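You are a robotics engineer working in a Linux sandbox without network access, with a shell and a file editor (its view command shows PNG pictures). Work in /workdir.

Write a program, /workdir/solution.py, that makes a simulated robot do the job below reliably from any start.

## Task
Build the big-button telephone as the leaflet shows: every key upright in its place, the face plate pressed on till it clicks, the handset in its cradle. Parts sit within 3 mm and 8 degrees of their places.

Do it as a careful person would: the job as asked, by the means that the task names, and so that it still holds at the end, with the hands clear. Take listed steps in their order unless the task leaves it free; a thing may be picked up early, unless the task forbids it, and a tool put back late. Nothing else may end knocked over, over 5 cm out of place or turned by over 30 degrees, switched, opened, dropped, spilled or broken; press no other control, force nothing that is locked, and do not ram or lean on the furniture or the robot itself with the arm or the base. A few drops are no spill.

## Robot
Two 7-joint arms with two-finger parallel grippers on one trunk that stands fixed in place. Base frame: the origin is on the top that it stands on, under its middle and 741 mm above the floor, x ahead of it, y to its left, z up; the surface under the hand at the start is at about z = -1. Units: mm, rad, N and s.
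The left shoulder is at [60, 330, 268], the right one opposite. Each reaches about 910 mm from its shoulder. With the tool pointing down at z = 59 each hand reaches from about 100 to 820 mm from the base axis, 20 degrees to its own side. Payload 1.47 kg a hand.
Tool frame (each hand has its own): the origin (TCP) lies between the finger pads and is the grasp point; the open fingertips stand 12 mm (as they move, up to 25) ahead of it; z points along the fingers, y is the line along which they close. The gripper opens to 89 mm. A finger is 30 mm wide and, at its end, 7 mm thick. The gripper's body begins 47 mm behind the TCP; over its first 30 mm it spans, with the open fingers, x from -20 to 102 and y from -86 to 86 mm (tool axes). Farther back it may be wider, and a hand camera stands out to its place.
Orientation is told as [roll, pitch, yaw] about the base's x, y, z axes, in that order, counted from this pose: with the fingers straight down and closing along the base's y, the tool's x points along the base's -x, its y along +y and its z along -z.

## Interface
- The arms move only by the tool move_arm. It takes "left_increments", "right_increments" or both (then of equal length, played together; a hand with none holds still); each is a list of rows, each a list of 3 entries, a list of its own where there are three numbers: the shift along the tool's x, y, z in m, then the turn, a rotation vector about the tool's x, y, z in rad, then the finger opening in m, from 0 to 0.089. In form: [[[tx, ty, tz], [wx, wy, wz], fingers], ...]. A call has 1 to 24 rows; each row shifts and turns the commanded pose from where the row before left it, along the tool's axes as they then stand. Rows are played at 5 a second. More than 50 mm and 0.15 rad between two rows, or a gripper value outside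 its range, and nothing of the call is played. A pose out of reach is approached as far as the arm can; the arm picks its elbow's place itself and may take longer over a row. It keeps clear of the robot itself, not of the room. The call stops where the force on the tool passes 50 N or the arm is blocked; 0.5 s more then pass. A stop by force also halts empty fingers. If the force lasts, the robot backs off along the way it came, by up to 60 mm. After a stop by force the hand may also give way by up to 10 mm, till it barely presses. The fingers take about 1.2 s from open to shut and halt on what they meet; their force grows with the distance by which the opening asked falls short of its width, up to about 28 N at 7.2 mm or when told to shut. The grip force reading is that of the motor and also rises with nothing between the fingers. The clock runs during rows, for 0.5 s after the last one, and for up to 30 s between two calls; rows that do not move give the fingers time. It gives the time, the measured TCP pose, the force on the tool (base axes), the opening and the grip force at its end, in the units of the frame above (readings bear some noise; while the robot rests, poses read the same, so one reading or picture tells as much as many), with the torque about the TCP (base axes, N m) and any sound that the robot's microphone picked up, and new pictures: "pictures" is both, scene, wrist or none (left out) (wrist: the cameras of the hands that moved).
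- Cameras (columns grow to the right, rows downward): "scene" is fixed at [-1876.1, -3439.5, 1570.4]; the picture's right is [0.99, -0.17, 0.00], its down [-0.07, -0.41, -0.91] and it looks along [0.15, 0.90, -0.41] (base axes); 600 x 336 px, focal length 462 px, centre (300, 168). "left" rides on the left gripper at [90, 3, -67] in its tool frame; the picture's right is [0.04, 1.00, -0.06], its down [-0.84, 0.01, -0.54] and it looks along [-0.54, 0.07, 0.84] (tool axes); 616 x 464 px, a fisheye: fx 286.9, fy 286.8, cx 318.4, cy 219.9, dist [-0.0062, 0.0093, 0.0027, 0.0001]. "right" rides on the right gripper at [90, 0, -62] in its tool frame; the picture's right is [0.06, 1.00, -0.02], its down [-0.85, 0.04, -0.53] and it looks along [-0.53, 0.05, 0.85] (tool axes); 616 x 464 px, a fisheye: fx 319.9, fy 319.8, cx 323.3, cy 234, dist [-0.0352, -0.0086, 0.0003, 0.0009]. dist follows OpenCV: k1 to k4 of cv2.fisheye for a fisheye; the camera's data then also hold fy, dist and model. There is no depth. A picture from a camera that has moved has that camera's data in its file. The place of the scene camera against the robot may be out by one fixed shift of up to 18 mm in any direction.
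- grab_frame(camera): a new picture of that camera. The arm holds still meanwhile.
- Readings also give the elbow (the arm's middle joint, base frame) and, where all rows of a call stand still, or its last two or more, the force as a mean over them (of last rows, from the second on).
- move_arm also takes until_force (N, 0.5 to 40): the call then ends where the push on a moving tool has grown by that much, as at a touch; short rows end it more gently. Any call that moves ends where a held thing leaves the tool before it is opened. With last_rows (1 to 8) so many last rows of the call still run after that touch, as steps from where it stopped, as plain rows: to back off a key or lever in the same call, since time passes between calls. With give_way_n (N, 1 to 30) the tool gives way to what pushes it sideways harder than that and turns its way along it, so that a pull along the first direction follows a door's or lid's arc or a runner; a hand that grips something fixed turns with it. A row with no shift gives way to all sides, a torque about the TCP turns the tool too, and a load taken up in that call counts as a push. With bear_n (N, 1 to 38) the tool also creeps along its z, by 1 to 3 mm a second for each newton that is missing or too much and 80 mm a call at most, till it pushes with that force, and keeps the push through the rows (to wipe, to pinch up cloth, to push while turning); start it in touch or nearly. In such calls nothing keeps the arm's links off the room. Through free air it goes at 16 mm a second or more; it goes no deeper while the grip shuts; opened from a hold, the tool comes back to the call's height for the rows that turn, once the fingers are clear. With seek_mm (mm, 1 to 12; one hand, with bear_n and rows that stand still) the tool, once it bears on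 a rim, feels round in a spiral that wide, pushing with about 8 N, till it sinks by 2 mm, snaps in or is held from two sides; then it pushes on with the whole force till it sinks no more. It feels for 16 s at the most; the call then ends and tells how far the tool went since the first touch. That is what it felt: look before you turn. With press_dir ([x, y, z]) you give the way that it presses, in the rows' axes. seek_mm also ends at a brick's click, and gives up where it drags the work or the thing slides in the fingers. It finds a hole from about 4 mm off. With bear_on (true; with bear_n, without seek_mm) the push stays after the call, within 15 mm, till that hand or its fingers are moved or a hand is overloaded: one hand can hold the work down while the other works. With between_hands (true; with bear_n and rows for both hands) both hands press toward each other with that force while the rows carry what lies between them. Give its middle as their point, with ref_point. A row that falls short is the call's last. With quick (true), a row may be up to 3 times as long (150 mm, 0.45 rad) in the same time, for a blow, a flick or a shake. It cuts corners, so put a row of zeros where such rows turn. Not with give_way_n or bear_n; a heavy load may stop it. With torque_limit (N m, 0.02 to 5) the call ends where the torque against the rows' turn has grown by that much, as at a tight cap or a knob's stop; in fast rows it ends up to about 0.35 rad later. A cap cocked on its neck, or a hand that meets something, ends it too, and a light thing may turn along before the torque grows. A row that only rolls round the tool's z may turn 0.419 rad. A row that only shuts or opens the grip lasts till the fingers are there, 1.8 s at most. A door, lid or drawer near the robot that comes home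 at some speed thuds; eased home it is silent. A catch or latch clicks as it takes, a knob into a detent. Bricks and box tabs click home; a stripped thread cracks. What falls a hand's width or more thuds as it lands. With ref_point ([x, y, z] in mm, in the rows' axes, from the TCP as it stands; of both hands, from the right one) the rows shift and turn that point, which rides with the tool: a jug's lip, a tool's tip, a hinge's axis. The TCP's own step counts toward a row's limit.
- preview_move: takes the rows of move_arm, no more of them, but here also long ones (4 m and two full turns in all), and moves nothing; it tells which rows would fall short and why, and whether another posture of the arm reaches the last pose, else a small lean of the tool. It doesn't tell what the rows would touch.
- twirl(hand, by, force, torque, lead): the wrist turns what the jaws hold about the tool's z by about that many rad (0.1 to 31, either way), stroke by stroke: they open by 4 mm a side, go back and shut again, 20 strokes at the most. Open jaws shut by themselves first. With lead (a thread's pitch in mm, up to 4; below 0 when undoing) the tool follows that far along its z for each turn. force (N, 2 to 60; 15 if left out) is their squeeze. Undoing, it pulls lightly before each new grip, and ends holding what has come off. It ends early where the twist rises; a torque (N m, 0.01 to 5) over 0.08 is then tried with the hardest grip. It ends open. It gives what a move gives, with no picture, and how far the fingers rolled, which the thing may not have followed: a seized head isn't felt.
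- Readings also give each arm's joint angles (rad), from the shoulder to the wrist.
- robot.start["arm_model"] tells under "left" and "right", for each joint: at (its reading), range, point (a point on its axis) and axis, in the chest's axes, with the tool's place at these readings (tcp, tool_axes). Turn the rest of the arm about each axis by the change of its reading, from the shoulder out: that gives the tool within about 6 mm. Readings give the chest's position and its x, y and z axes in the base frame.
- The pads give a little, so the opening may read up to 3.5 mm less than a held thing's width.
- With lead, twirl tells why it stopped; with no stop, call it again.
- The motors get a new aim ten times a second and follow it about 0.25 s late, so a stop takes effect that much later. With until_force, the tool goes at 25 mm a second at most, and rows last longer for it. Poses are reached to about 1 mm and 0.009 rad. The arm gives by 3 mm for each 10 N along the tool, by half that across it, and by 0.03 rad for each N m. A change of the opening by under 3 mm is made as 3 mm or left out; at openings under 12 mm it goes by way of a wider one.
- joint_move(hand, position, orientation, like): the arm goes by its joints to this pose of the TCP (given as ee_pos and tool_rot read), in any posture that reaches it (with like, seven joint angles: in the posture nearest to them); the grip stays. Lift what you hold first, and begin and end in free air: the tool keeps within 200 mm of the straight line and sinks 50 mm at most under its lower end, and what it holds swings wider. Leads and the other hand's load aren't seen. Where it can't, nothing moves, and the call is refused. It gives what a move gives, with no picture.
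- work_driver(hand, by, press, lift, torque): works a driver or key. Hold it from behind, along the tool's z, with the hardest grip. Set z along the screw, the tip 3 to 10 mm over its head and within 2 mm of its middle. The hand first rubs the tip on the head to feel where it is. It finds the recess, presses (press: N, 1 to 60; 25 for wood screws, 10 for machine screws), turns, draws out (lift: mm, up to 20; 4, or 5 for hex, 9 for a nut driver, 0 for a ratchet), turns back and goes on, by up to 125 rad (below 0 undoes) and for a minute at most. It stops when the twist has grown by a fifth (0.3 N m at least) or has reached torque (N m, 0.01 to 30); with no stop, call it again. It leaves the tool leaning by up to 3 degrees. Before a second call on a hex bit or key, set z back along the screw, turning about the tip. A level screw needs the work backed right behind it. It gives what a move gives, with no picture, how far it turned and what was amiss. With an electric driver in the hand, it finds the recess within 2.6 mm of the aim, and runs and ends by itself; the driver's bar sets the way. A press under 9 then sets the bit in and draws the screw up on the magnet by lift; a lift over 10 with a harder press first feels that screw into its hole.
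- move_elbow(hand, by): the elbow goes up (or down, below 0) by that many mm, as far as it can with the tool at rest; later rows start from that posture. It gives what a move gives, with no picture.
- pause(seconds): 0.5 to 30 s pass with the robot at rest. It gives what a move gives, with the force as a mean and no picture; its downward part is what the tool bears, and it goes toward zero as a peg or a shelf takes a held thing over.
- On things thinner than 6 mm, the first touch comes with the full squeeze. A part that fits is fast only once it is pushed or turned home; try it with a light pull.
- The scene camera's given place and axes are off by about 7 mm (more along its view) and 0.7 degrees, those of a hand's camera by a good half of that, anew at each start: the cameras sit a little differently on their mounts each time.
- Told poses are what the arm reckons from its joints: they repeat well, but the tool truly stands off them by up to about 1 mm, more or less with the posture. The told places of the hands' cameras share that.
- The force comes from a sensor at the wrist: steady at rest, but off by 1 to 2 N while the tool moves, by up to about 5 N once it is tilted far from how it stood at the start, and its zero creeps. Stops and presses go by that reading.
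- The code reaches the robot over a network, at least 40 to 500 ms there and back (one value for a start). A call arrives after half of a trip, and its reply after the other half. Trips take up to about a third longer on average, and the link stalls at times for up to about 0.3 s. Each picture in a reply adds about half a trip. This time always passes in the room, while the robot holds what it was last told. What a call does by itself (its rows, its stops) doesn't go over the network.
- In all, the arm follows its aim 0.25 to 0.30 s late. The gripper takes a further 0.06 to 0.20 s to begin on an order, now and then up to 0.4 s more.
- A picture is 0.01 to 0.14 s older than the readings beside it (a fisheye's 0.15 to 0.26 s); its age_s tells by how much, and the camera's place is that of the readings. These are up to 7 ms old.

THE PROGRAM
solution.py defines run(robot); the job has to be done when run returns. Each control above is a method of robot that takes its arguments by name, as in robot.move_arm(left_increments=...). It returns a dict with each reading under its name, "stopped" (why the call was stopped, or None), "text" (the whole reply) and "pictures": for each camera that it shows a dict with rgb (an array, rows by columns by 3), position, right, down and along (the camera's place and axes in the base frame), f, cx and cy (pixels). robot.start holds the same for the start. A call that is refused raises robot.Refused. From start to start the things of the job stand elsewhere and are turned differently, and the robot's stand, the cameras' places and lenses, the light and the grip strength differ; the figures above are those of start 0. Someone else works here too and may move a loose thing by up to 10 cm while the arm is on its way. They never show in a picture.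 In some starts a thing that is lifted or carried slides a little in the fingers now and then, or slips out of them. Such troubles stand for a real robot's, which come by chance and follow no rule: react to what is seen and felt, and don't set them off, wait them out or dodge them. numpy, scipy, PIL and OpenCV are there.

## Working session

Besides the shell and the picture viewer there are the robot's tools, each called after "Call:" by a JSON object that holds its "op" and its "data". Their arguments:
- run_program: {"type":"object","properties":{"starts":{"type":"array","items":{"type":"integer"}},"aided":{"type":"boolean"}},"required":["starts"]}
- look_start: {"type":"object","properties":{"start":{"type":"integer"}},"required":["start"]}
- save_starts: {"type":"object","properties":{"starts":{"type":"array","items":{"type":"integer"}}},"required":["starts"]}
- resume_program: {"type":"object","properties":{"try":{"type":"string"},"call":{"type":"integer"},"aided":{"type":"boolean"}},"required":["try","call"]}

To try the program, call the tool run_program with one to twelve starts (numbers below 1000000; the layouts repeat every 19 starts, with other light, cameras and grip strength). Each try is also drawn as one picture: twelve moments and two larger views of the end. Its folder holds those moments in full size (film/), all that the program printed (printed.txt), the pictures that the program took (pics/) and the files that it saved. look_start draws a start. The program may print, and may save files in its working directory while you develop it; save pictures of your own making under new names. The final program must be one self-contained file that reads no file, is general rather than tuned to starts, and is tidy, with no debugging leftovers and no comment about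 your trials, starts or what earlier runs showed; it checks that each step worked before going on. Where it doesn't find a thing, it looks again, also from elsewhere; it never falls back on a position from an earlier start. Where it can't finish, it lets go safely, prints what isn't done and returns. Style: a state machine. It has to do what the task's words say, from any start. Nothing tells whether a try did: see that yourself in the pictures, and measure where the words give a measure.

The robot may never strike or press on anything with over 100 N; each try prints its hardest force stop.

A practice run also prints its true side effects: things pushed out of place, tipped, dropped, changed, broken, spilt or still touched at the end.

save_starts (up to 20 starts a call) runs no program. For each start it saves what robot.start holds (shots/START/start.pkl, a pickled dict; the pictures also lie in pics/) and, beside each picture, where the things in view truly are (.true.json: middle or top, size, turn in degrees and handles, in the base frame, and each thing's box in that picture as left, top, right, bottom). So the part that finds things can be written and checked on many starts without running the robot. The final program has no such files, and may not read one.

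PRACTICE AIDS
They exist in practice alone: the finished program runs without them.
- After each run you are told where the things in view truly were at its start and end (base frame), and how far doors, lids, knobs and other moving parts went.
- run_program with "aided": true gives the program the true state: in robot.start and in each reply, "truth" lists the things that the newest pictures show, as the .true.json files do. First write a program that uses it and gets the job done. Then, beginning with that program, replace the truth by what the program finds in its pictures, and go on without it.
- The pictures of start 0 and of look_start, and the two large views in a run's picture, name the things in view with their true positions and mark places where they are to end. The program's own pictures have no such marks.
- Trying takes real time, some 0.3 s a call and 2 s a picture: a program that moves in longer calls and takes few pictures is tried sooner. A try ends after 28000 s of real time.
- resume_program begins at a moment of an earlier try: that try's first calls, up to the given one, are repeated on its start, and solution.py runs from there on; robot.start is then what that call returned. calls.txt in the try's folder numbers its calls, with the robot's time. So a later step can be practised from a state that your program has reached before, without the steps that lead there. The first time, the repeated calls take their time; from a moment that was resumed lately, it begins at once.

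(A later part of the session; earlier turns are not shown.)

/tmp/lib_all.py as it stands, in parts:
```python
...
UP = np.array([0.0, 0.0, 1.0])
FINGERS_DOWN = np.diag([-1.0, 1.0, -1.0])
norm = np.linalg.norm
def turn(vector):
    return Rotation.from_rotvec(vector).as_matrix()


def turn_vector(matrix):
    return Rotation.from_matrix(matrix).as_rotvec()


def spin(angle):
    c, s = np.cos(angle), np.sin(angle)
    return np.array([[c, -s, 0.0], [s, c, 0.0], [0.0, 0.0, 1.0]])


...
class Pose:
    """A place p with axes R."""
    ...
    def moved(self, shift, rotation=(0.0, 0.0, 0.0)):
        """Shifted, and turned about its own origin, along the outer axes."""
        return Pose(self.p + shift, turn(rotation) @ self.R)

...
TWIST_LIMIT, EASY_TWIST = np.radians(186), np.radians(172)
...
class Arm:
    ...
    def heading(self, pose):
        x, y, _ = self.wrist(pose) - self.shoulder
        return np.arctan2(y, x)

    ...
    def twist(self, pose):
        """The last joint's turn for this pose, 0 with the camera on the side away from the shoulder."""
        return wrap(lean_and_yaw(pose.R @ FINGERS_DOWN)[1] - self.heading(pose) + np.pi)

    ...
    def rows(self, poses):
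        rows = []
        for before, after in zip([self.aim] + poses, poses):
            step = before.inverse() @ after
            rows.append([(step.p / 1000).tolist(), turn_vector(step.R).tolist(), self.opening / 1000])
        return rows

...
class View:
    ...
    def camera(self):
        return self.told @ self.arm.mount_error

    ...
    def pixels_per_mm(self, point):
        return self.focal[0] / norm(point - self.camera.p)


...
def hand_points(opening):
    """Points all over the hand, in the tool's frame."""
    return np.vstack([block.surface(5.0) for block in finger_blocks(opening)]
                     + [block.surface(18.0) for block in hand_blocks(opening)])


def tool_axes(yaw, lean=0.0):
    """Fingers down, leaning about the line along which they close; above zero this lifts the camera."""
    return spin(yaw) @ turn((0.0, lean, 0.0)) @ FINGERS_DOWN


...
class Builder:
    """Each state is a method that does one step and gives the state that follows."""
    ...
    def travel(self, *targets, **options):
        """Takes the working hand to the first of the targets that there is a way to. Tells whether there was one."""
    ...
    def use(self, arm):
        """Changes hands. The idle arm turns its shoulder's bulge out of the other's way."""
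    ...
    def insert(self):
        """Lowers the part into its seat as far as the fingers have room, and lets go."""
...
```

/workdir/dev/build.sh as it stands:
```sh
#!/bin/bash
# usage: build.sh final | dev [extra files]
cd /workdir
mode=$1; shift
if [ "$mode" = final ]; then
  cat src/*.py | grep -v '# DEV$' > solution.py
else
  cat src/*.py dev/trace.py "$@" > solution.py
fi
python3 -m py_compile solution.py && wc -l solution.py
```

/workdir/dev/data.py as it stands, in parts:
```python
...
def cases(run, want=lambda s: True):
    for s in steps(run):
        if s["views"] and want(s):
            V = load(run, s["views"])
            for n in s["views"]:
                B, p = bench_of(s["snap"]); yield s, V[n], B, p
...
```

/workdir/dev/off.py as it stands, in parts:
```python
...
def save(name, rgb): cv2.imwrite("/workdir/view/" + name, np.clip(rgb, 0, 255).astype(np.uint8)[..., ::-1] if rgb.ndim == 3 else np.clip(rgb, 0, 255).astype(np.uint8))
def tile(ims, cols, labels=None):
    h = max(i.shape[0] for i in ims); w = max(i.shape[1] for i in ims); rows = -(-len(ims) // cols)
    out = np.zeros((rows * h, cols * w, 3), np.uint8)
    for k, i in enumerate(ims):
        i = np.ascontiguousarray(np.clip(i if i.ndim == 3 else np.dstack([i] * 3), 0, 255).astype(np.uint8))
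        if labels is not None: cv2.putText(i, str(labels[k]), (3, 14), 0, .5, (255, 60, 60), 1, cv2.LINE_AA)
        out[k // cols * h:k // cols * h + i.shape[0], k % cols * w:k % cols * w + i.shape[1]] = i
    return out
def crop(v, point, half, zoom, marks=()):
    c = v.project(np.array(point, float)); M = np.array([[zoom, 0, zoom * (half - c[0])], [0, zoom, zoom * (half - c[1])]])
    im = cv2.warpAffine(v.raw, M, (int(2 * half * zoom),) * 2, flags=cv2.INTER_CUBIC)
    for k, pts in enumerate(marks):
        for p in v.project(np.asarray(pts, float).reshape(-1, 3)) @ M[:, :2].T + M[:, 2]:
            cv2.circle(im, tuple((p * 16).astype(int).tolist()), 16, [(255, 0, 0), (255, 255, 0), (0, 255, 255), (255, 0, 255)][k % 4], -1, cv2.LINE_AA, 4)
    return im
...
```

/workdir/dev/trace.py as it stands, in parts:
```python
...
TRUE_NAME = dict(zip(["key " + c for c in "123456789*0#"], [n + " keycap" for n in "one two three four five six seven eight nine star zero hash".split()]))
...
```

Call:
{"op": "run_program", "data": {"starts": [19,22,25,29,30,31,35,36], "aided": true}}

```text
start 19: the program ran to its end; ended at 910 s after 552 calls; force stops 0; side effects: none; picture: runs/016_start19/film.png
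truly, at the start (base frame, mm): telephone circuit board middle [476.0, -147.0, 17.0], turned -19.0 degrees; display module middle [397.0, -328.0, 16.0], turned -27.0 degrees; speaker capsule middle [470.0, 373.0, 12.0], turned 16.0 degrees; one keycap middle [539.0, -314.0, 12.0], turned 22.0 degrees; two keycap middle [265.0, -230.0, 14.0], turned -93.0 degrees; three keycap middle [392.0, -199.0, 14.0], turned 173.0 degrees; four keycap middle [262.0, -369.0, 14.0], turned 69.0 degrees; five keycap middle [316.0, -86.0, 14.0], turned 67.0 degrees; six keycap middle [290.0, -151.0, 14.0], turned -22.0 degrees; seven keycap middle [230.0, -323.0, 14.0], turned 142.0 degrees; eight keycap middle [417.0, -71.0, 14.0], turned 132.0 degrees; nine keycap middle [185.0, -69.0, 6.0], turned 90.0 degrees; star keycap middle [393.0, -159.0, 14.0], turned 108.0 degrees; zero keycap middle [337.0, -154.0, 14.0], turned -93.0 degrees; hash keycap middle [219.0, -207.0, 14.0], turned -108.0 degrees; cordless handset middle [353.0, 469.0, 27.0], turned -70.0 degrees
truly, at the end (base frame, mm): telephone circuit board middle [387.0, 47.0, 22.0], turned -89.0 degrees; display module middle [387.0, 47.0, 27.0], turned 91.0 degrees; speaker capsule middle [330.0, 148.0, 34.0], turned -19.0 degrees; one keycap middle [336.0, 79.0, 36.0], turned -89.0 degrees; two keycap middle [337.0, 46.0, 36.0], turned -89.0 degrees; three keycap middle [337.0, 14.0, 36.0], turned -89.0 degrees; four keycap middle [311.0, 78.0, 36.0], turned -89.0 degrees; five keycap middle [312.0, 46.0, 36.0], turned -89.0 degrees; six keycap middle [312.0, 15.0, 36.0], turned -89.0 degrees; seven keycap middle [286.0, 77.0, 36.0], turned -89.0 degrees; eight keycap middle [286.0, 45.0, 36.0], turned -89.0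 degrees; nine keycap middle [287.0, 14.0, 36.0], turned -89.0 degrees; star keycap middle [261.0, 77.0, 36.0], turned -89.0 degrees; zero keycap middle [261.0, 45.0, 36.0], turned -89.0 degrees; hash keycap middle [262.0, 13.0, 36.0], turned -89.0 degrees; cordless handset middle [332.0, 148.0, 41.0], turned -89.0 degrees

start 22: the program ran to its end; ended at 832 s after 528 calls; force stops 0; side effects: none; picture: runs/016_start22/film.png
truly, at the start (base frame, mm): telephone circuit board middle [495.0, -150.0, 14.0], turned -167.0 degrees; display module middle [389.0, -172.0, 11.0], turned -13.0 degrees; speaker capsule middle [477.0, 301.0, 7.0], turned 148.0 degrees; one keycap middle [265.0, -341.0, 9.0], turned -39.0 degrees; two keycap middle [222.0, -212.0, 9.0], turned 127.0 degrees; three keycap middle [441.0, -103.0, 9.0], turned 169.0 degrees; four keycap middle [199.0, -335.0, 6.0], turned 116.0 degrees; five keycap middle [401.0, -294.0, 9.0], turned 47.0 degrees; six keycap middle [224.0, -71.0, 9.0], turned 131.0 degrees; seven keycap middle [481.0, 29.0, 9.0], turned 179.0 degrees; eight keycap middle [320.0, -203.0, 9.0], turned -24.0 degrees; nine keycap middle [475.0, -340.0, 9.0], turned 57.0 degrees; star keycap middle [487.0, 92.0, 9.0], turned -13.0 degrees; zero keycap middle [162.0, -244.0, 1.0], turned -99.0 degrees; hash keycap middle [405.0, -76.0, 9.0], turned 150.0 degrees; cordless handset middle [351.0, 401.0, 23.0], turned 96.0 degrees
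truly, at the end (base frame, mm): display module middle [406.0, 40.0, 23.0], turned 89.0 degrees; speaker capsule middle [349.0, 145.0, 29.0], turned 122.0 degrees; one keycap middle [354.0, 73.0, 32.0], turned -91.0 degrees; two keycap middle [353.0, 40.0, 32.0], turned -91.0 degrees; three keycap middle [353.0, 7.0, 32.0], turned -90.0 degrees; four keycap middle [328.0, 73.0, 32.0], turned -90.0 degrees; five keycap middle [327.0, 41.0, 32.0], turned -90.0 degrees; six keycap middle [327.0, 8.0, 32.0], turned -91.0 degrees; seven keycap middle [302.0, 74.0, 32.0], turned -90.0 degrees; eight keycap middle [302.0, 41.0, 32.0], turned -91.0 degrees; nine keycap middle [301.0, 8.0, 32.0], turned -91.0 degrees; star keycap middle [276.0, 74.0, 32.0], turned -90.0 degrees; zero keycap middle [276.0, 41.0, 32.0], turned -91.0 degrees; hash keycap middle [276.0, 8.0, 32.0], turned -91.0 degrees; cordless handset middle [351.0, 145.0, 36.0], turned 90.0 degrees; face plate middle [349.0, 40.0, 32.0], turned -91.0 degrees

start 25: the program ran to its end; ended at 1097 s after 941 calls; force stops 0; side effects: none; picture: runs/016_start25/film.png
truly, at the start (base frame, mm): telephone circuit board middle [484.0, -220.0, 10.0], turned -141.0 degrees; display module middle [376.0, -427.0, 7.0], turned -103.0 degrees; speaker capsule middle [433.0, 262.0, 4.0], turned -108.0 degrees; one keycap middle [331.0, -169.0, 5.0], turned 71.0 degrees; two keycap middle [456.0, 95.0, 5.0], turned 52.0 degrees; three keycap middle [226.0, -317.0, 5.0], turned -153.0 degrees; four keycap middle [199.0, -258.0, -2.0], turned 42.0 degrees; five keycap middle [443.0, -408.0, 5.0], turned 137.0 degrees; six keycap middle [335.0, -231.0, 5.0], turned 55.0 degrees; seven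 keycap middle [299.0, -425.0, 5.0], turned 79.0 degrees; eight keycap middle [518.0, -425.0, 5.0], turned 128.0 degrees; nine keycap middle [273.0, -224.0, 5.0], turned -146.0 degrees; star keycap middle [223.0, -129.0, 5.0], turned 32.0 degrees; zero keycap middle [389.0, -144.0, 5.0], turned 132.0 degrees; hash keycap middle [136.0, -272.0, -2.0], turned -99.0 degrees; cordless handset middle [314.0, 410.0, 16.0], turned -117.0 degrees
truly, at the end (base frame, mm): telephone circuit board middle [384.0, -24.0, 13.0], turned -86.0 degrees; display module middle [384.0, -25.0, 19.0], turned -86.0 degrees; speaker capsule middle [324.0, 72.0, 25.0], turned -139.0 degrees; one keycap middle [333.0, 4.0, 27.0], turned -86.0 degrees; two keycap middle [335.0, -27.0, 27.0], turned -85.0 degrees; three keycap middle [338.0, -59.0, 27.0], turned -85.0 degrees; four keycap middle [309.0, 2.0, 27.0], turned -86.0 degrees; five keycap middle [311.0, -29.0, 27.0], turned -86.0 degrees; six keycap middle [313.0, -60.0, 27.0], turned -86.0 degrees; seven keycap middle [284.0, 1.0, 27.0], turned -86.0 degrees; eight keycap middle [286.0, -30.0, 27.0], turned -85.0 degrees; nine keycap middle [289.0, -62.0, 27.0], turned -86.0 degrees; star keycap middle [259.0, -1.0, 27.0], turned -86.0 degrees; zero keycap middle [262.0, -32.0, 27.0], turned -86.0 degrees; hash keycap middle [136.0, -272.0, -2.0], turned -99.0 degrees; cordless handset middle [313.0, 410.0, 16.0], turned -117.0 degrees

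start 29: the program ran to its end; ended at 829 s after 514 calls; force stops 1, the hardest at 55 N; side effects: none; picture: runs/016_start29/film.png
truly, at the start (base frame, mm): telephone circuit board middle [487.0, -116.0, 13.0], turned 96.0 degrees; display module middle [353.0, -270.0, 10.0], turned -47.0 degrees; speaker capsule middle [502.0, 353.0, 7.0], turned -45.0 degrees; one keycap middle [336.0, -335.0, 9.0], turned -144.0 degrees; two keycap middle [506.0, 32.0, 9.0], turned 71.0 degrees; three keycap middle [376.0, -131.0, 9.0], turned 5.0 degrees; four keycap middle [266.0, -119.0, 9.0], turned -176.0 degrees; five keycap middle [552.0, -250.0, 1.0], turned -175.0 degrees; six keycap middle [269.0, -159.0, 9.0], turned -103.0 degrees; seven keycap middle [292.0, -335.0, 9.0], turned 151.0 degrees; eight keycap middle [478.0, 91.0, 9.0], turned 16.0 degrees; nine keycap middle [292.0, -79.0, 9.0], turned 146.0 degrees; star keycap middle [362.0, -66.0, 9.0], turned 95.0 degrees; zero keycap middle [198.0, -125.0, 6.0], turned -147.0 degrees; hash keycap middle [241.0, -289.0, 9.0], turned -42.0 degrees; cordless handset middle [414.0, 438.0, 22.0], turned -92.0 degrees
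truly, at the end (base frame, mm): display module middle [393.0, 82.0, 22.0], turned 90.0 degrees; speaker capsule middle [337.0, 183.0, 28.0], turned -79.0 degrees; one keycap middle [342.0, 114.0, 31.0], turned -90.0 degrees; two keycap middle [342.0, 82.0, 31.0], turned -90.0 degrees; three keycap middle [343.0, 50.0, 31.0], turned -90.0 degrees; four keycap middle [317.0, 113.0, 31.0], turned -89.0 degrees; five keycap middle [318.0, 82.0, 31.0], turned -90.0 degrees; six keycap middle [318.0, 50.0, 31.0], turned -89.0 degrees; seven keycap middle [292.0, 113.0, 31.0], turned -89.0 degrees; eight keycap middle [292.0, 81.0, 31.0], turned -90.0 degrees; nine keycap middle [293.0, 50.0, 31.0], turned -89.0 degrees; star keycap middle [267.0, 113.0, 31.0], turned -89.0 degrees; zero keycap middle [267.0, 81.0, 31.0], turned -90.0 degrees; hash keycap middle [268.0, 49.0, 31.0], turned -90.0 degrees; cordless handset middle [338.0, 183.0, 35.0], turned -89.0 degrees; face plate middle [338.0, 81.0, 31.0], turned -90.0 degrees

start 30: the program ran to its end; ended at 942 s after 533 calls; force stops 0; side effects: none; picture: runs/016_start30/film.png
truly, at the start (base frame, mm): telephone circuit board middle [437.0, -189.0, 11.0], turned -98.0 degrees; display module middle [356.0, -283.0, 8.0], turned 164.0 degrees; speaker capsule middle [481.0, 294.0, 5.0], turned -105.0 degrees; one keycap middle [268.0, -378.0, 7.0], turned 56.0 degrees; two keycap middle [195.0, -192.0, 7.0], turned 66.0 degrees; three keycap middle [273.0, -105.0, 7.0], turned 53.0 degrees; four keycap middle [478.0, 16.0, 7.0], turned -140.0 degrees; five keycap middle [505.0, -262.0, 4.0], turned -141.0 degrees; six keycap middle [284.0, -153.0, 7.0], turned 129.0 degrees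; seven keycap middle [397.0, -390.0, 7.0], turned 113.0 degrees; eight keycap middle [258.0, -245.0, 7.0], turned -60.0 degrees; nine keycap middle [329.0, -182.0, 7.0], turned 151.0 degrees; star keycap middle [476.0, -45.0, 7.0], turned -73.0 degrees; zero keycap middle [192.0, -393.0, 7.0], turned 120.0 degrees; hash keycap middle [184.0, -318.0, 7.0], turned -135.0 degrees; cordless handset middle [317.0, 374.0, 20.0], turned -77.0 degrees
truly, at the end (base frame, mm): telephone circuit board middle [365.0, 13.0, 14.0], turned -91.0 degrees; display module middle [365.0, 13.0, 20.0], turned -91.0 degrees; speaker capsule middle [310.0, 113.0, 26.0], turned -142.0 degrees; one keycap middle [314.0, 44.0, 28.0], turned -91.0 degrees; two keycap middle [313.0, 12.0, 29.0], turned -91.0 degrees; three keycap middle [313.0, -19.0, 28.0], turned -91.0 degrees; four keycap middle [289.0, 44.0, 28.0], turned -91.0 degrees; five keycap middle [289.0, 13.0, 28.0], turned -90.0 degrees; six keycap middle [288.0, -18.0, 29.0], turned -91.0 degrees; seven keycap middle [264.0, 45.0, 28.0], turned -91.0 degrees; eight keycap middle [264.0, 13.0, 28.0], turned -91.0 degrees; nine keycap middle [264.0, -19.0, 28.0], turned -91.0 degrees; star keycap middle [239.0, 45.0, 28.0], turned -91.0 degrees; zero keycap middle [239.0, 13.0, 28.0], turned -91.0 degrees; hash keycap middle [239.0, -18.0, 28.0], turned -91.0 degrees; cordless handset middle [311.0, 113.0, 33.0], turned -91.0 degrees

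start 31: the program ran to its end; ended at 820 s after 520 calls; force stops 0; side effects: none; picture: runs/016_start31/film.png
truly, at the start (base frame, mm): telephone circuit board middle [433.0, -87.0, 15.0], turned 100.0 degrees; display module middle [422.0, -206.0, 12.0], turned -87.0 degrees; speaker capsule middle [477.0, 353.0, 9.0], turned 142.0 degrees; one keycap middle [514.0, -255.0, 7.0], turned -98.0 degrees; two keycap middle [364.0, -239.0, 11.0], turned 17.0 degrees; three keycap middle [445.0, 147.0, 11.0], turned -114.0 degrees; four keycap middle [169.0, -290.0, 3.0], turned -90.0 degrees; five keycap middle [327.0, -113.0, 11.0], turned -105.0 degrees; six keycap middle [475.0, 14.0, 11.0], turned 43.0 degrees; seven keycap middle [210.0, -183.0, 11.0], turned 134.0 degrees; eight keycap middle [305.0, -49.0, 11.0], turned -122.0 degrees; nine keycap middle [174.0, -79.0, 8.0], turned 3.0 degrees; star keycap middle [259.0, -76.0, 11.0], turned -3.0 degrees; zero keycap middle [272.0, -238.0, 11.0], turned -135.0 degrees; hash keycap middle [129.0, -236.0, 3.0], turned 157.0 degrees; cordless handset middle [274.0, 516.0, 21.0], turned -129.0 degrees
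truly, at the end (base frame, mm): display module middle [356.0, 99.0, 24.0], turned -87.0 degrees; speaker capsule middle [299.0, 194.0, 30.0], turned 108.0 degrees; one keycap middle [306.0, 127.0, 32.0], turned -88.0 degrees; two keycap middle [307.0, 97.0, 32.0], turned -87.0 degrees; three keycap middle [309.0, 66.0, 32.0], turned -87.0 degrees; four keycap middle [282.0, 126.0, 32.0], turned -88.0 degrees; five keycap middle [283.0, 95.0, 32.0], turned -88.0 degrees; six keycap middle [285.0, 64.0, 32.0], turned -88.0 degrees; seven keycap middle [258.0, 125.0, 32.0], turned -88.0 degrees; eight keycap middle [259.0, 94.0, 32.0], turned -88.0 degrees; nine keycap middle [260.0, 63.0, 32.0], turned -88.0 degrees; star keycap middle [234.0, 124.0, 32.0], turned -88.0 degrees; zero keycap middle [235.0, 93.0, 32.0], turned -88.0 degrees; hash keycap middle [236.0, 62.0, 32.0], turned -88.0 degrees; cordless handset middle [300.0, 195.0, 37.0], turned 92.0 degrees; face plate middle [304.0, 96.0, 33.0], turned -88.0 degrees

start 35: the program ran to its end; ended at 788 s after 402 calls; force stops 0; side effects: none; picture: runs/016_start35/film.png
truly, at the start (base frame, mm): telephone circuit board middle [456.0, -189.0, 18.0], turned 68.0 degrees; display module middle [494.0, -320.0, 15.0], turned 146.0 degrees; speaker capsule middle [511.0, 298.0, 11.0], turned 57.0 degrees; one keycap middle [448.0, 51.0, 13.0], turned 87.0 degrees; two keycap middle [473.0, 119.0, 13.0], turned -178.0 degrees; three keycap middle [348.0, -107.0, 13.0], turned 106.0 degrees; four keycap middle [203.0, -366.0, 13.0], turned 4.0 degrees; five keycap middle [378.0, -231.0, 13.0], turned 164.0 degrees; six keycap middle [246.0, -387.0, 13.0], turned 71.0 degrees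; seven keycap middle [488.0, -55.0, 13.0], turned -17.0 degrees; eight keycap middle [438.0, -402.0, 13.0], turned -176.0 degrees; nine keycap middle [223.0, -243.0, 13.0], turned -98.0 degrees; star keycap middle [185.0, -206.0, 13.0], turned 7.0 degrees; zero keycap middle [222.0, -97.0, 13.0], turned -6.0 degrees; hash keycap middle [188.0, -316.0, 13.0], turned -161.0 degrees; cordless handset middle [367.0, 386.0, 26.0], turned 85.0 degrees
truly, at the end (base frame, mm): telephone circuit board middle [367.0, 10.0, 21.0], turned -92.0 degrees; display module middle [366.0, 10.0, 26.0], turned 88.0 degrees; speaker capsule middle [314.0, 115.0, 33.0], turned 19.0 degrees; one keycap middle [316.0, 45.0, 35.0], turned -92.0 degrees; two keycap middle [315.0, 13.0, 35.0], turned -92.0 degrees; three keycap middle [315.0, -19.0, 35.0], turned -92.0 degrees; four keycap middle [291.0, 45.0, 35.0], turned -92.0 degrees; five keycap middle [290.0, 13.0, 35.0], turned -92.0 degrees; six keycap middle [289.0, -18.0, 35.0], turned -92.0 degrees; seven keycap middle [266.0, 47.0, 35.0], turned -91.0 degrees; eight keycap middle [269.0, 15.0, 41.0], turned -91.0 degrees; nine keycap middle [223.0, -243.0, 13.0], turned -98.0 degrees; star keycap middle [185.0, -206.0, 13.0], turned 7.0 degrees; zero keycap middle [222.0, -97.0, 13.0], turned -6.0 degrees; hash keycap middle [188.0, -316.0, 13.0], turned -161.0 degrees; cordless handset middle [367.0, 386.0, 26.0], turned 85.0 degrees

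start 36: the program ran to its end; ended at 767 s after 405 calls; force stops 0; side effects: none; picture: runs/016_start36/film.png
truly, at the start (base frame, mm): telephone circuit board middle [479.0, -125.0, 13.0], turned -147.0 degrees; display module middle [449.0, -229.0, 12.0], turned -164.0 degrees; speaker capsule middle [436.0, 417.0, 8.0], turned -116.0 degrees; one keycap middle [554.0, -252.0, 6.0], turned -134.0 degrees; two keycap middle [356.0, -27.0, 10.0], turned -141.0 degrees; three keycap middle [211.0, -312.0, 10.0], turned 129.0 degrees; four keycap middle [373.0, -311.0, 10.0], turned 64.0 degrees; five keycap middle [478.0, 117.0, 10.0], turned -43.0 degrees; six keycap middle [514.0, 0.0, 10.0], turned -113.0 degrees; seven keycap middle [114.0, -191.0, 2.0], turned -161.0 degrees; eight keycap middle [274.0, -255.0, 10.0], turned -101.0 degrees; nine keycap middle [78.0, 32.0, 2.0], turned 78.0 degrees; star keycap middle [324.0, -75.0, 10.0], turned -151.0 degrees; zero keycap middle [289.0, -335.0, 10.0], turned -54.0 degrees; hash keycap middle [154.0, -124.0, 2.0], turned -79.0 degrees; cordless handset middle [328.0, 484.0, 21.0], turned -180.0 degrees
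truly, at the end (base frame, mm): telephone circuit board middle [384.0, 72.0, 18.0], turned -87.0 degrees; display module middle [384.0, 72.0, 24.0], turned -87.0 degrees; speaker capsule middle [324.0, 172.0, 30.0], turned -150.0 degrees; one keycap middle [332.0, 102.0, 32.0], turned -87.0 degrees; two keycap middle [333.0, 70.0, 32.0], turned -87.0 degrees; three keycap middle [335.0, 37.0, 32.0], turned -88.0 degrees; four keycap middle [306.0, 101.0, 32.0], turned -87.0 degrees; five keycap middle [308.0, 68.0, 32.0], turned -88.0 degrees; six keycap middle [309.0, 36.0, 32.0], turned -88.0 degrees; seven keycap middle [281.0, 99.0, 32.0], turned -87.0 degrees; eight keycap middle [282.0, 67.0, 32.0], turned -87.0 degrees; nine keycap middle [78.0, 32.0, 2.0], turned 78.0 degrees; star keycap middle [324.0, -75.0, 10.0], turned -151.0 degrees; zero keycap middle [289.0, -335.0, 10.0], turned -54.0 degrees; hash keycap middle [154.0, -124.0, 2.0], turned -79.0 degrees; cordless handset middle [328.0, 484.0, 21.0], turned -180.0 degrees
```

```bash
cd /workdir && export OMP_NUM_THREADS=1 OPENBLAS_NUM_THREADS=1; python3 dev/summ.py '016_*' | cut -c1-330; grep -B3 "passed its limit" runs/016_start29/log.txt | cut -c1-250
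```

```text
== 016_start19 withdraw  t906.6 cpu 77 real 1874 | felt -0.1 0.4 | cal 0.93 0.95 0.78 | previews 0 | seeks 0  | aside
    odd: 1 hold 1.00 [-0.4 -0.3  2.3] -2; face inspect 0.36
    ! face plate, align: stopped in row 5 (left hand): the held thing left the tool; the commanded pose is now the measured one 
    ! face plate, inspect: not where it was 
    ! handset, align: stopped in row 4 (left hand): the held thing left the tool; the commanded pose is now the measured one 
== 016_start22 withdraw  t829.1 cpu 62 real 1848 | felt 0.3 0.4 | cal 0.93 0.94 0.77 | previews 3 | seeks 9  | aside 4
    end: spea [ 0.3 -1.6 -0.8] t0 y0; face [ 1.  -1.6 -0.5] t0 y1
== 016_start25 withdraw key # t1087.8 cpu 74 real 2247 | felt 0.5 0.9 | cal 0.93 0.92 0.73 | previews 376 | seeks 0  | aside
    odd: 4 pick 0.07
    ! key 4, pick: it has moved 
    ! key 6, align: stopped in row 7 (right hand): the held thing left the tool; the commanded pose is now the measured one 
    ! key #, pick: no way to take it x11
    NOT DONE
== 016_start29 withdraw  t826.2 cpu 59 real 1857 | felt -0.3 0.2 | cal 0.93 0.94 0.79 | previews 0 | seeks face  | aside
    odd: face hold 0.85 [11.5 -0.3 -0.7] -2; face refit 0.54; face check 0.64
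    end: circ [ 0.6 -2.1 -0.8] t0 y1; disp [ 0.6 -2.1 -0.2] t0 y1; 2 [-0.5 -2.1  0.3] t1 y1; 3 [-0.5 -1.8  0.3] t1 y1; 6 [-1.  -1.7  0.3] t0 y0; 8 [-0.5 -2.   0.3] t0 y1; 9 [-1.6 -1.7  0.3] t0 y0; * [-1.  -1.3  0.3] t3 y0; 0 [-1.1 -1.9  0.3] t1 y1; # [-1.1 -1.6  0.3] t1 y1; face [-233.9  -14.4  -14.4] t0 y2
== 016_start30 withdraw  t938.0 cpu 65 real 2079 | felt 0.3 0.8 | cal 0.90 0.93 0.81 | previews 0 | seeks 1 5 6  | aside 0
    odd: 7 pick 0.05
    ! key 7, pick: it has moved 
    end: 6 [-0.4 -0.4  1. ] t5 y1; face [-234.8  -16.8  -13.7] t0 y1
== 016_start31 withdraw  t814.7 cpu 70 real 1771 | felt 0.5 0.4 | cal 0.95 0.94 0.77 | previews 15 | seeks 3  | aside
== 016_start35 withdraw key 8 t774.7 cpu 119 real 1634 | felt 0.6 -0.1 | cal 0.93 0.93 0.78 | previews 22 | seeks  | aside
    odd: disp hold 0.92 [-0.1 -0.2  3. ] -0
    ! key 8, align: stopped in row 16 (right hand): the held thing left the tool; the commanded pose is now the measured one 
    ! key 8, inspect: not where it was x4
    ! key 8, inspect: out of reach x6
    NOT DONE
== 016_start36 withdraw key 9 t752.7 cpu 135 real 1510 | felt 0.7 0.4 | cal 0.97 0.94 0.84 | previews 6 | seeks  | aside
    odd: circ check 0.44; 5 pick 0.65
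    ! key 5, pick: the fingers did not close on it as they should 
    ! key 5, inspect: not where it was 
    ! key 9, pick: no way to take it 
    ! key 9, inspect: out of reach x10
    NOT DONE
    pick 0.95 (320.6, 315.2, 9.4) yaw -87.0 tilt 0.0 lean 0.00 open 30 TRUE-est [ 0.4 -0.2 -0.5] yaw -0 tilt 0
      mv l t762.0 n1 [348.6 316.8  63.7] rot [ 0.2  0.2 93.1] e [ 0.   0.2 -0.2] F [-0.4  0.7 -0.1] w 30.4 0.0 q [-1.8  1.1  1.8  2.8 -1.2  1.2 -0.6]   
      mv l t763.6 n3 [348.4 316.6  39.9] rot [-0.2  0.1 93.1] e [-0.2 -0.   0. ] F [-0.1  0.8 -0.1] w 30.4 0.1 q [-1.8  1.   1.7  2.8 -1.3  1.1 -0.6] {'until_force': 5.0}  
      mv l t765.3 n1 [349.1 314.8  40.8] rot [-0.4  0.6 92.9] e [ 0.5 -1.8  0.9] F [-0.6 -0.7  1.7] w 13.6 27.9 q [-1.8  1.   1.7  2.8 -1.3  1.1 -0.6]  stopped in row 1 (left hand): the force on the tool passed its limit at 55 N (the readings are fro
```

```bash
cd /workdir && awk '/## inspect key 8/{f=1} f' runs/016_start35/log.txt | grep -v "^      view" | cut -c1-200 | sed 's/ q \[[^]]*\]//; s/  */ /g' | head -70
```

```text
## inspect key 8 t597.4 cpu 45 real 1356
 mv r t602.1 n16 [ 368.5 -410.1 83.1] rot [ 0.5 -0.5 -175.9] e [-1.9 -0.9 -0. ] F [-0.8 0.8 -0.6] w 34.3 0.0 
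 note key 8 (438.0, -402.0, 8.1) yaw -176.7 tilt 0.7 0.97
## pick key 8 t602.1 cpu 45 real 1362
 mv r t605.3 n7 [ 438.1 -403.6 60. ] rot [ -0.4 -0.1 -176.7] e [-0.2 -1.2 -0.2] F [-0.7 0.7 -0.6] w 34.3 0.1 
 free 0.90 (438.0, -401.9, 7.3) yaw -176.9 tilt 0.6
 pick 0.91 (438.0, -402.0, 7.3) yaw -176.7 tilt 0.0 lean 0.00 open 35 TRUE-est [ 0. -0. -1.] yaw 1 tilt 0
 mv r t606.7 n1 [ 437.6 -401.5 60. ] rot [ -0.1 0.2 -176.8] e [-0.4 0.5 -0.1] F [-0.2 1. -0.1] w 34.3 0.1 
 mv r t608.3 n3 [ 437.6 -402. 38.9] rot [ -0.1 0.1 -176.8] e [-0.4 -0. -0.3] F [-0.7 0.7 -0.7] w 34.3 0.1 {'until_force': 5.0} 
 mv r t610.0 n1 [ 437.5 -402. 38.8] rot [ -0.1 0.1 -176.8] e [-0.5 -0. -0.4] F [-0.6 0.7 -0.5] w 19.5 27.5 
 mv r t611.2 n2 [ 437. -402.3 52.8] rot [ -0.1 0.1 -176.8] e [-1. -0.3 -0.4] F [-0.7 0.6 -0.5] w 19.5 28.0 
## align key 8 t611.2 cpu 45 real 1378
 mv r t615.1 n17 [265.7 13.9 81.7] rot [ 0.1 0. -92.1] e [ 0.8 0.9 -0. ] F [-0.6 0.7 -0.3] w 0.0 23.1 stopped in row 16 (right hand): the held thin
key 8, align: stopped in row 16 (right hand): the held thing left the tool; the commanded pose is now the measured one
## regroup key 8 t615.1 cpu 45 real 1388
## inspect key 8 t615.1 cpu 45 real 1388
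 mv r t620.8 n17 [ 444.1 -469.8 82.1] rot [ 0. 0. -86.6] e [ 0.7 -0. -0.1] F [-0.7 0.7 -0.4] w 42.2 0.0 
key 8, inspect: not where it was
## regroup key 8 t620.8 cpu 46 real 1395
## inspect key 8 t620.8 cpu 46 real 1395
## search key 8 t620.8 cpu 46 real 1395
 mv r t624.1 n10 [ 519.6 -440. 141. ] rot [ 0.2 19.9 -38.7] e [0.2 0.4 0.2] F [-0.9 0.7 -0.5] w 88.8 0.0 
 mv r t626.9 n6 [ 465. -359.7 141.4] rot [ 0.2 20.2 -28.6] e [-0.1 -0.5 0.6] F [-0.8 0.7 -0.6] w 88.8 0.0 
 mv r t631.2 n8 [ 293.3 -372.7 140.7] rot [ 0.2 20.2 -31.7] e [-0.1 -0.3 -0.1] F [-0.7 0.7 -0.6] w 88.8 0.2 
 mv r t635.7 n8 [ 253.8 -540.1 141.3] rot [ -0.2 20.1 -69.9] e [-0. -0.6 0.5] F [-0.6 0.5 -0.6] w 88.8 0.0 
 mv r t644.2 n17 [471. -69.9 140.5] rot [-0.1 20.2 7.1] e [-0.2 0.4 -0.3] F [-0.9 0.4 -0.5] w 88.8 0.0 
 note key 8 (266.3, 14.5, 36.3) yaw -95.0 tilt 35.4 0.91
## inspect key 8 t644.2 cpu 58 real 1436
 mv r t652.3 n9 [260.4 7.7 86.5] rot [-14.5 62.7 -15.6] e [-0.3 0. 0.8] F [-1.2 0.5 -0.9] w 32.7 0.0 
key 8, inspect: not where it was
## regroup key 8 t652.3 cpu 62 real 1449
## inspect key 8 t652.3 cpu 62 real 1449
## search key 8 t652.3 cpu 62 real 1449
 mv r t659.7 n11 [352.6 45.6 141. ] rot [ 0.1 20.1 26.9] e [0. 0.2 0.2] F [-0.9 0.6 -0.6] w 88.8 0.1 
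 note key 8 (265.3, 14.4, 36.9) yaw -94.6 tilt 39.9 0.94
## inspect key 8 t659.7 cpu 69 real 1465
 mv r t673.0 n24 [ 466.5 -387.7 309. ] rot [ 0.1 -2.2 -157. ] e [ 0.3 -0.4 -0.5] F [-0.4 0.6 -0.5] w 88.8 0.1 
 mv r t674.4 n3 [ 480.3 -439.3 329.5] rot [ -0.2 -0.3 -179.8] e [ 0.3 0.7 -0.5] F [-0.6 0.9 -0.1] w 88.8 0.1 
 mv r t678.0 n1 [ 480.5 -439. 329.3] rot [ 0. -0.2 -179.8] e [ 0.4 0.9 -0.6] F [-0.8 0.5 -0.6] w 88.8 0.0 {'swivel': 2.7} 
 mv l t681.9 n1 [477.8 442.7 328.3] rot [ 0.6 0.1 -179.7] e [-0.1 -0.4 0.2] F [ 0.1 0. -0.6] w 60.4 0.1 {'swivel': 0.0} 
 mv l t686.5 n17 [204.3 11.5 104.3] rot [ 5.1 0.3 177.6] e [-0.9 -0.4 0.7] F [ 0. 0. -0.7] w 42.2 0.0 
 note key 0 (224.6, -92.7, 11.9) yaw -7.2 tilt 0.8 0.99
key 8, inspect: not where it was
## regroup key 8 t686.5 cpu 75 real 1500
 mv l t696.8 n14 [480. 439.5 329.9] rot [ -0.1 -0.4 -179.9] e [ 0. -0.5 -0.1] F [ 0.2 -0.3 -0.8] w 42.2 0.2 
 mv l t698.6 n1 [479.9 439.5 329.9] rot [ -0.1 -0.4 -179.9] e [-0.1 -0.4 -0.1] F [ 0.3 -0.3 -0.6] w 42.2 0.0 {'swivel': 0.0} 
## inspect key 8 t698.6 cpu 75 real 1510
## search key 8 t698.6 cpu 75 real 1510
 mv l t704.6 n24 [367.3 44.5 160.5] rot [ 7.1 16.3 -1.2] e [ 0.3 -0.2 0. ] F [ 0.1 -0.3 -0.5] w 88.8 0.1 
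 mv l t706.6 n6 [351.2 -8.8 138. ] rot [ 0.1 19.9 -24.6] e [-0.3 0.5 0.7] F [ 0.4 0. -0.8] w 88.8 0.0 
 note key 8 (280.3, 13.2, 32.3) yaw -97.9 tilt 31.5 0.89
## inspect key 8 t706.6 cpu 81 real 1526
 mv l t717.5 n19 [308.3 69.1 99.7] rot [-30.9 5.5 80.6] e [-0.1 0. 0.1] F [-0.3 -0.2 -0.5] w 26.4 0.0 
key 8, inspect: not where it was
## regroup key 8 t717.5 cpu 84 real 1539
 mv l t726.0 n15 [480.6 439. 330.2] rot [ 0. 0. -180.] e [ 0.6 -1. 0.2] F [-0.1 -0.2 -1. ] w 26.4 0.1 
 mv l t727.0 n1 [480.8 437.9 329.8] rot [ 0. 0. -180.] e [ 0.7 -1.8 -0.2] F [ 0.2 -0.1 -0.5] w 26.4 0.0 {'swivel': 0.0} 
## inspect key 8 t727.0 cpu 84 real 1548
## search key 8 t727.0 cpu 84 real 1548
 mv l t733.7 n24 [381.2 46.4 161.1] rot [ 7.1 16.2 0.6] e [0.3 1.4 0.6] F [ 0.1 0. -0.8] w 88.8 0.1 
 mv l t735.8 n6 [367.4 -7.6 138. ] rot [ 0. 20.2 -22.9] e [0.2 1.2 0.7] F [ 0.3 -0.1 -0.8] w 88.8 0.1 
 note key 8 (265.7, 14.8, 37.6) yaw -94.1 tilt 41.4 0.97
## inspect key 8 t735.8 cpu 90 real 1563
key 8, inspect: out of reach
## regroup key 8 t735.8 cpu 90 real 1563
## inspect key 8 t735.8 cpu 90 real 1563
## search key 8 t735.8 cpu 90 real 1563
 mv l t743.3 n4 [352.2 -8.2 137.9] rot [ 0. 20.1 -24.5] e [0.2 0.6 0.6] F [ 0.4 -0.1 -0.8] w 88.8 0.1 
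 note key 8 (265.4, 14.8, 35.9) yaw -94.8 tilt 41.6 0.96
## inspect key 8 t743.3 cpu 95 real 1576
```

```bash
cd /workdir && export OMP_NUM_THREADS=1 OPENBLAS_NUM_THREADS=1; cat dev/t_near.py | head -30; cat > /tmp/c.py <<'E'
import sys; sys.path.insert(0, "/workdir/dev")
from data import *
ims=[];labs=[]
for s,v,B,p in cases("016_start35",lambda s:s["name"]=="key 8"):
    t=v.truth[TRUE_NAME[p.name]]; c=np.array(t["centre"])
    if v.time>615 and c[0]<300 and norm(c-v.camera.p)<260 and len(ims)<8: ims.append(255*(crop(v,c,40*v.pixels_per_mm(c),3/v.pixels_per_mm(c))/255.)**.7); labs.append(v.number)
print(t); save("m.png",tile(ims,4,labs))
E
python3 /tmp/c.py; grep -h -B1 "left the tool" runs/01[0-6]*/log.txt | grep "^ *mv.*left the" | cut -c1-150
```

```text
"""t_near.py size cols run:part:count[:first view] ... : the closest views of a part"""
import sys; sys.path.insert(0, "/workdir/dev")
from off import *
size, cols = map(int, sys.argv[1:3]); ims, labs = [], []
for spec in sys.argv[3:]:
    run, name, count, *first = spec.split(":"); V = load(run); c = []
    for n, v in V.items():
        t = v.truth.get(TRUE_NAME[name])
        if t and n >= int((first or [0])[0]) and n <= int((first[1:] or [999])[0]) and v.sees(np.array([t["centre"]]))[0]: c.append((norm(v.camera.p - t["centre"]), n))
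    got = []
    for d, n in sorted(c):
        if all(norm(V[n].camera.p - V[m].camera.p) > 25 for m in got): got.append(n)
    for n in got[:int(count)]:
        v = V[n]; t = v.truth[TRUE_NAME[name]]; half = (24 if name[0] == "k" else 75) * v.pixels_per_mm(np.array(t["centre"]))
        ims.append(crop(v, t["centre"], half, size / 2 / half)); labs.append("%s %d t%d" % (run[9:], n, t.get("tilt", -1)))
save("m.png", tile([255 * (i / 255.) ** .75 for i in ims], cols, labs))
{'name': 'eight keycap', 'centre': [269.0, 15.0, 41.0], 'size': [26.0, 19.0, 14.0], 'yaw': -91.0, 'tilt': 41, 'foot_top_z': [27.0, 54.0]}
      mv r t86.1 n13 [404.2 -59.6  79.8] rot [  0.2  -1.2 -95.5] e [ 18.1 -36.5  10.9] F [ 0.5  0.1 -0.2] w 0.0 21.3 q [ 1.3  0.2 -0.6  2.3  0.1  0.7 
      mv l t768.5 n13 [358.9 202.1  92.4] rot [  0.2  -2.1 -97.7] e [ -2.6 155.5  11.8] F [ 0.2  0.  -0.1] w 0.0 22.8 q [ 0.6 -0.3 -0.3  2.7 -0.1  0.6
      mv l t883.6 n12 [344.3 370.6 102. ] rot [   0.1    0.  -166.1] e [ 13.5 152.9   0.5] F [-0.1  0.1 -0.3] w 0.0 1.6 q [-0.2 -0.4  0.1  2.8  0.   0
      mv r t500.3 n24 [ 329.8 -179.1   83.9] rot [  -0.1    0.1 -165.2] e [  15.8 -119.8    9.7] F [-0.2 -0.1 -0.1] w 0.0 21.7 q [ 0.1 -0.3  0.5  2.8 
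      mv r t615.1 n17 [265.7  13.9  81.7] rot [  0.1   0.  -92.1] e [ 0.8  0.9 -0. ] F [-0.6  0.7 -0.3] w 0.0 23.1 q [ 0.9  0.   0.1  2.5 -0.   0.6 -0
```

View /workdir/view/m.png

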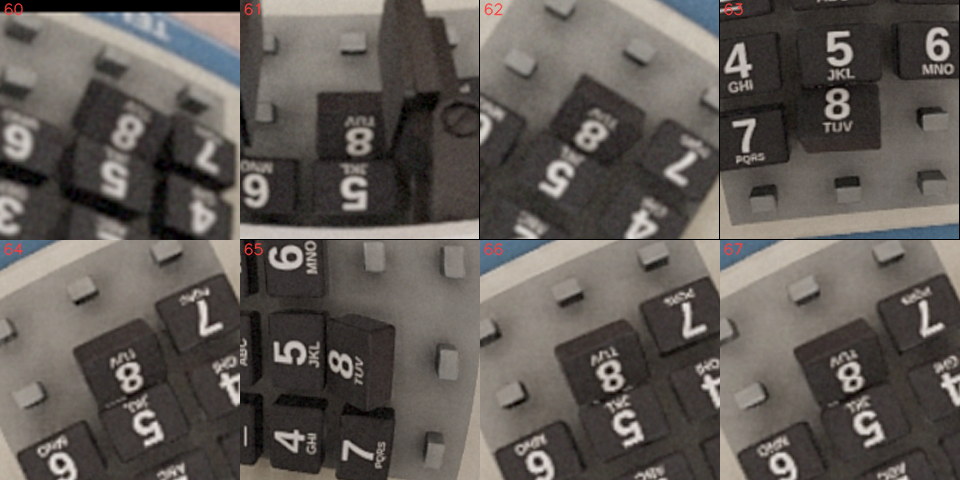

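```bash
cd /workdir && awk '/## inspect key #/{f=1} f' runs/016_start25/log.txt | grep -v "^      view" | cut -c1-330 | sed 's/  */ /g' | head -24; awk '/## inspect key #/{f=1} f' runs/016_start25/log.txt | grep -o "preview.*" | sed 's/[0-9.]\+/N/g' | sort | uniq -c | sort -rn | head -5 | cut -c1-300;  awk '/## inspect key 9/{f=1} f' runs/016_start36/log.txt | grep -v "^      view" | cut -c1-300 | sed 's/  */ /g' | head -14
```

```text
## inspect key # t799.0 cpu 55 real 1706
 mv r t804.9 n24 [ 480.1 -442. 329. ] rot [ -0.2 0.1 179.8] e [ 0.1 -2. -1. ] F [ 0. -0.6 -0.2] w 59.6 0.1 q [-0.2 -0.2 -0. 1.9 0. 1.4 -0.3] 
 mv r t808.6 n1 [ 479.7 -442.4 328.9] rot [ -0.2 0.1 179.7] e [-0.3 -1.1 -0.8] F [-0.3 -0.4 -0.4] w 59.6 0.1 q [ 2.2 0.2 -2.6 1.9 0.1 1.4 -0.3] {'swivel': 2.7} 
 mv l t812.3 n1 [482.4 439.3 330.9] rot [ 0. 0.2 179.7] e [0.2 0. 0.2] F [-1.1 0. 0.1] w 59.6 0.0 q [-0.2 -0.1 -0. 1.9 -0. 1.4 -0.3] {'swivel': 0.0} 
 preview left hand would fall short: row 21, 22 (row 21: the arm would meet the robot's body; short by 5.0 mm and 0.017 rad; no clear posture reaches the last pose from here)
 preview left hand would fall short: row 21, 22 (row 21: the arm would meet the robot's body; short by 5.0 mm and 0.017 rad; no clear posture reaches the last pose from here)
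 preview left hand would fall short: row 21, 22 (row 21: the arm would meet the robot's body; short by 5.0 mm and 0.017 rad; no clear posture reaches the last pose from here)
 mv l t818.7 n24 [ 137.3 -240.4 80.2] rot [ 2.9 29.7 81.6] e [ 1. -0.8 -0.8] F [-0.7 -0.1 0.8] w 34.4 0.1 q [ 0.9 0.4 0.5 2.2 0.4 0.1 -0.7] 
 note key # (137.1, -272.0, -8.2) yaw -98.9 tilt 0.8 0.98
## pick key # t818.7 cpu 55 real 1730
 preview left hand would fall short: row 24 (row 24: the arm would meet the robot's body; short by 33.0 mm and 0.035 rad; no clear posture reaches the last pose from here)
 preview left hand would fall short: row 24 (row 24: the arm would meet the robot's body; short by 32.0 mm and 0.035 rad; no clear posture reaches the last pose from here)
 preview left hand would fall short: row 24 (row 24: the arm would meet the robot's body; short by 32.0 mm and 0.035 rad; no clear posture reaches the last pose from here)
 preview left hand would fall short: row 20, 21, 22, 23, 24 (row 20: the arm would meet the robot's body; short by 1.0 mm and 0.087 rad; no clear posture reaches the last pose from here)
 preview left hand would fall short: row 23, 24 (row 23: the arm would meet the robot's body; short by 14.0 mm and 0.052 rad; no clear posture reaches the last pose from here)
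 preview left hand would fall short: row 23, 24 (row 23: the arm would meet the robot's body; short by 15.0 mm and 0.035 rad; no clear posture reaches the last pose from here)
 preview left hand would fall short: row 19 (row 19: the arm would meet the robot's body; short by 17.0 mm and 0.035 rad; no clear posture reaches the last pose from here)
 preview left hand would fall short: row 23, 24 (row 23: the arm would meet the robot's body; short by 18.0 mm and 0.017 rad; no clear posture reaches the last pose from here)
 preview left hand would fall short: row 16 (row 16: the arm would meet the robot's body; short by 17.0 mm and 0.052 rad; no clear posture reaches the last pose from here)
 preview left hand would fall short: row 4 (row 4: the arm would meet the robot's body; short by 41.0 mm and 0.035 rad; no clear posture reaches the last pose from here)
 preview left hand would fall short: row 16 (row 16: the arm would meet the robot's body; short by 41.0 mm and 0.035 rad; no clear posture reaches the last pose from here)
 preview left hand would fall short: row 24 (row 24: the arm would meet the robot's body; short by 40.0 mm and 0.035 rad; no clear posture reaches the last pose from here)
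 preview left hand would fall short: row 20, 21, 22, 23, 24 (row 20: the arm would meet the robot's body; short by 2.0 mm and 0.14 rad; no clear posture reaches the last pose from here)
 preview left hand would fall short: row 23, 24 (row 23: the arm would meet the robot's body; short by 14.0 mm and 0.052 rad; no clear posture reaches the last pose from here)
    124 preview left hand would fall short: row N (row N: the arm would meet the robot's body; short by N mm and N rad; no clear posture reaches the last pose from here)
     85 preview right hand would fall short: row N (row N: the arm would meet the robot's body; short by N mm and N rad; no clear posture reaches the last pose from here)
     56 preview left hand would fall short: row N, N (row N: the arm would meet the robot's body; short by N mm and N rad; no clear posture reaches the last pose from here)
     36 preview right hand would fall short: row N, N (row N: the arm would meet the robot's body; short by N mm and N rad; no clear posture reaches the last pose from here)
     14 preview left hand would fall short: row N (row N: the arm would meet the robot's body; short by N mm and N rad; no clear posture reaches the last pose from here; it does with the tool turned by [N, N, -N] rad about the base axes)
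## inspect key 9 t666.0 cpu 63 real 1346
 mv l t671.7 n24 [138.1 23.6 131.9] rot [ 3.8 14.5 3.2] e [ 0.1 -0.3 -0.2] F [-0.1 0.3 1. ] w 41.5 0.1 q [ 0.9 -0.3 0.3 2.6 0.4 1. -2.2] 
 mv l t673.3 n5 [125.9 19.5 134.6] rot [ 0.2 16.2 -12. ] e [-0.3 -0.7 -0.2] F [-0.1 0.5 0.7] w 41.5 0.1 q [ 0.9 -0.3 0.3 2.6 0.4 1. -2.4] 
 note key 9 (77.1, 32.1, -2.3) yaw 78.0 tilt 0.7 0.99
## pick key 9 t673.3 cpu 70 real 1361
key 9, pick: no way to take it
## regroup key 9 t673.3 cpu 70 real 1362
## inspect key 9 t673.3 cpu 70 real 1362
key 9, inspect: out of reach
## regroup key 9 t673.3 cpu 70 real 1362
## inspect key 9 t673.3 cpu 70 real 1362
## search key 9 t673.3 cpu 70 real 1362
 mv l t682.4 n9 [142.6 -14.1 134.6] rot [ 0. 20.3 -52.4] e [ 0.4 -0.1 -0.8] F [-0.1 0.5 1.1] w 88.8 0.0 q [ 0.9 0. 0.3 2.3 0.1 1.2 -2.9] 
 note key 9 (78.0, 32.1, -2.5) yaw 77.5 tilt 1.4 0.98
```

```bash
cd /workdir && export OMP_NUM_THREADS=1 OPENBLAS_NUM_THREADS=1; cat > /tmp/c.py <<'E'
import sys; sys.path.insert(0, "/workdir/dev")
from data import *
ims=[];labs=[]
for run,name in (("016_start25","key #"),("016_start36","key 9")):
  k=0
  for s,v,B,p in cases(run,lambda s:s["name"]==name):
    t=v.truth[TRUE_NAME[p.name]]; c=np.array(t["centre"])
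    if norm(c-v.camera.p)<300 and k<2 and (k==0 or v.number>n+3): ims.append(255*(crop(v,c,140,1.5)/255.)**.7); labs.append(v.number); k+=1; n=v.number
save("m.png",tile(ims,2,labs))
E
python3 /tmp/c.py
```

```text
(no output)
```

View /workdir/view/m.png

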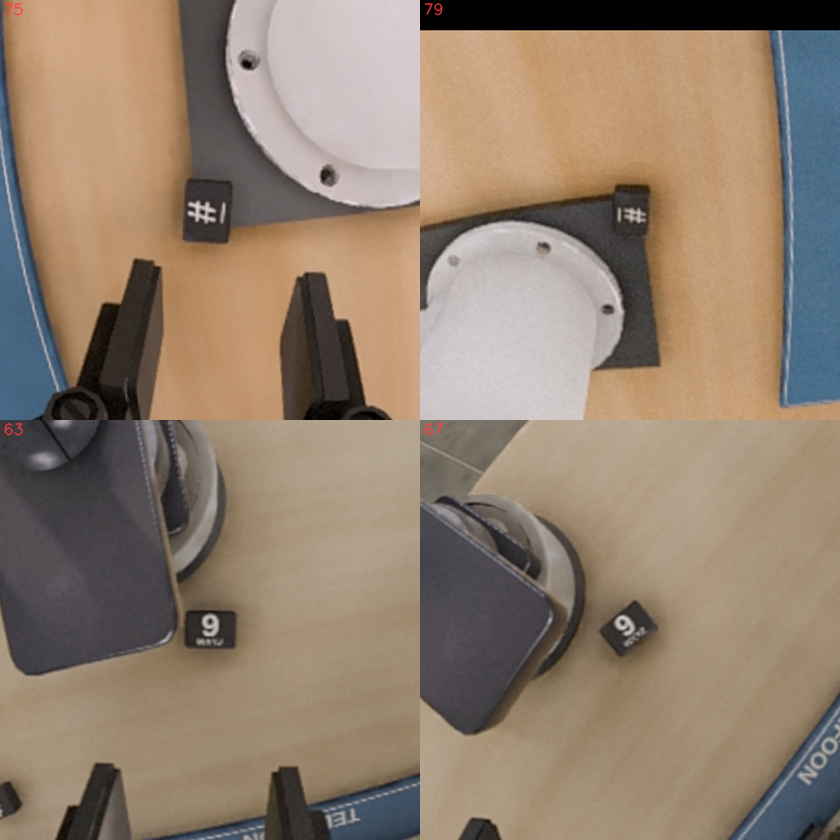

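```bash
cd /workdir && cat > /tmp/x.py <<'E'

def MAIN(robot):
    b = Builder(robot); L, R = b.arms; rng = np.random.default_rng(0); res = []
    for mover, key, axis, n in ((L, (137, -272, 0), (60, -330), 350), (L, (78, 32, 0), (0, 0), 120), (R, (137, -272, 0), (60, -330), 350)):
        b.use(mover); away = np.r_[np.subtract(key[:2], axis), 0]; away = away / norm(away)
        b.travel(Pose((300, -150 * (key[1] < 0), 130), tool_axes(mover.heading(Pose((300, -150 * (key[1] < 0), 130), FINGERS_DOWN)) + np.pi)), opening=26.0)
        k = 0
        while k < n:
            yaw, tilt, az = rng.uniform(-np.pi, np.pi), rng.uniform(0, 1.15), rng.normal(0, .7)
            Rm = turn(tilt * spin(az) @ np.cross(UP, away)) @ tool_axes(yaw)
            T = Pose(np.array(key) + 5 * UP, Rm) @ Pose(-24 * UP)
            if T(hand_points(26))[:, 2].min() < -12 or abs(mover.twist(T)) > EASY_TWIST: continue
            k += 1; mover.opening = float(rng.choice([0., 26.]))
            poses = [Pose(mover.aim.p, turn(.5 * turn_vector(Rm @ mover.aim.R.T)) @ mover.aim.R), Pose(mover.aim.p, Rm), T.moved(100 * away), T]
            try: r = robot.preview_move(**{mover.side + "_increments": mover.rows(poses)})["text"]
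            except robot.Refused as e: r = "refused " + str(e)
            res.append((mover.side, key, away, T.p, T.R, mover.opening, r))
    pickle.dump(res, open("res.pkl", "wb"))
E
dev/build.sh dev /tmp/x.py
```

```text
1810 solution.py
```

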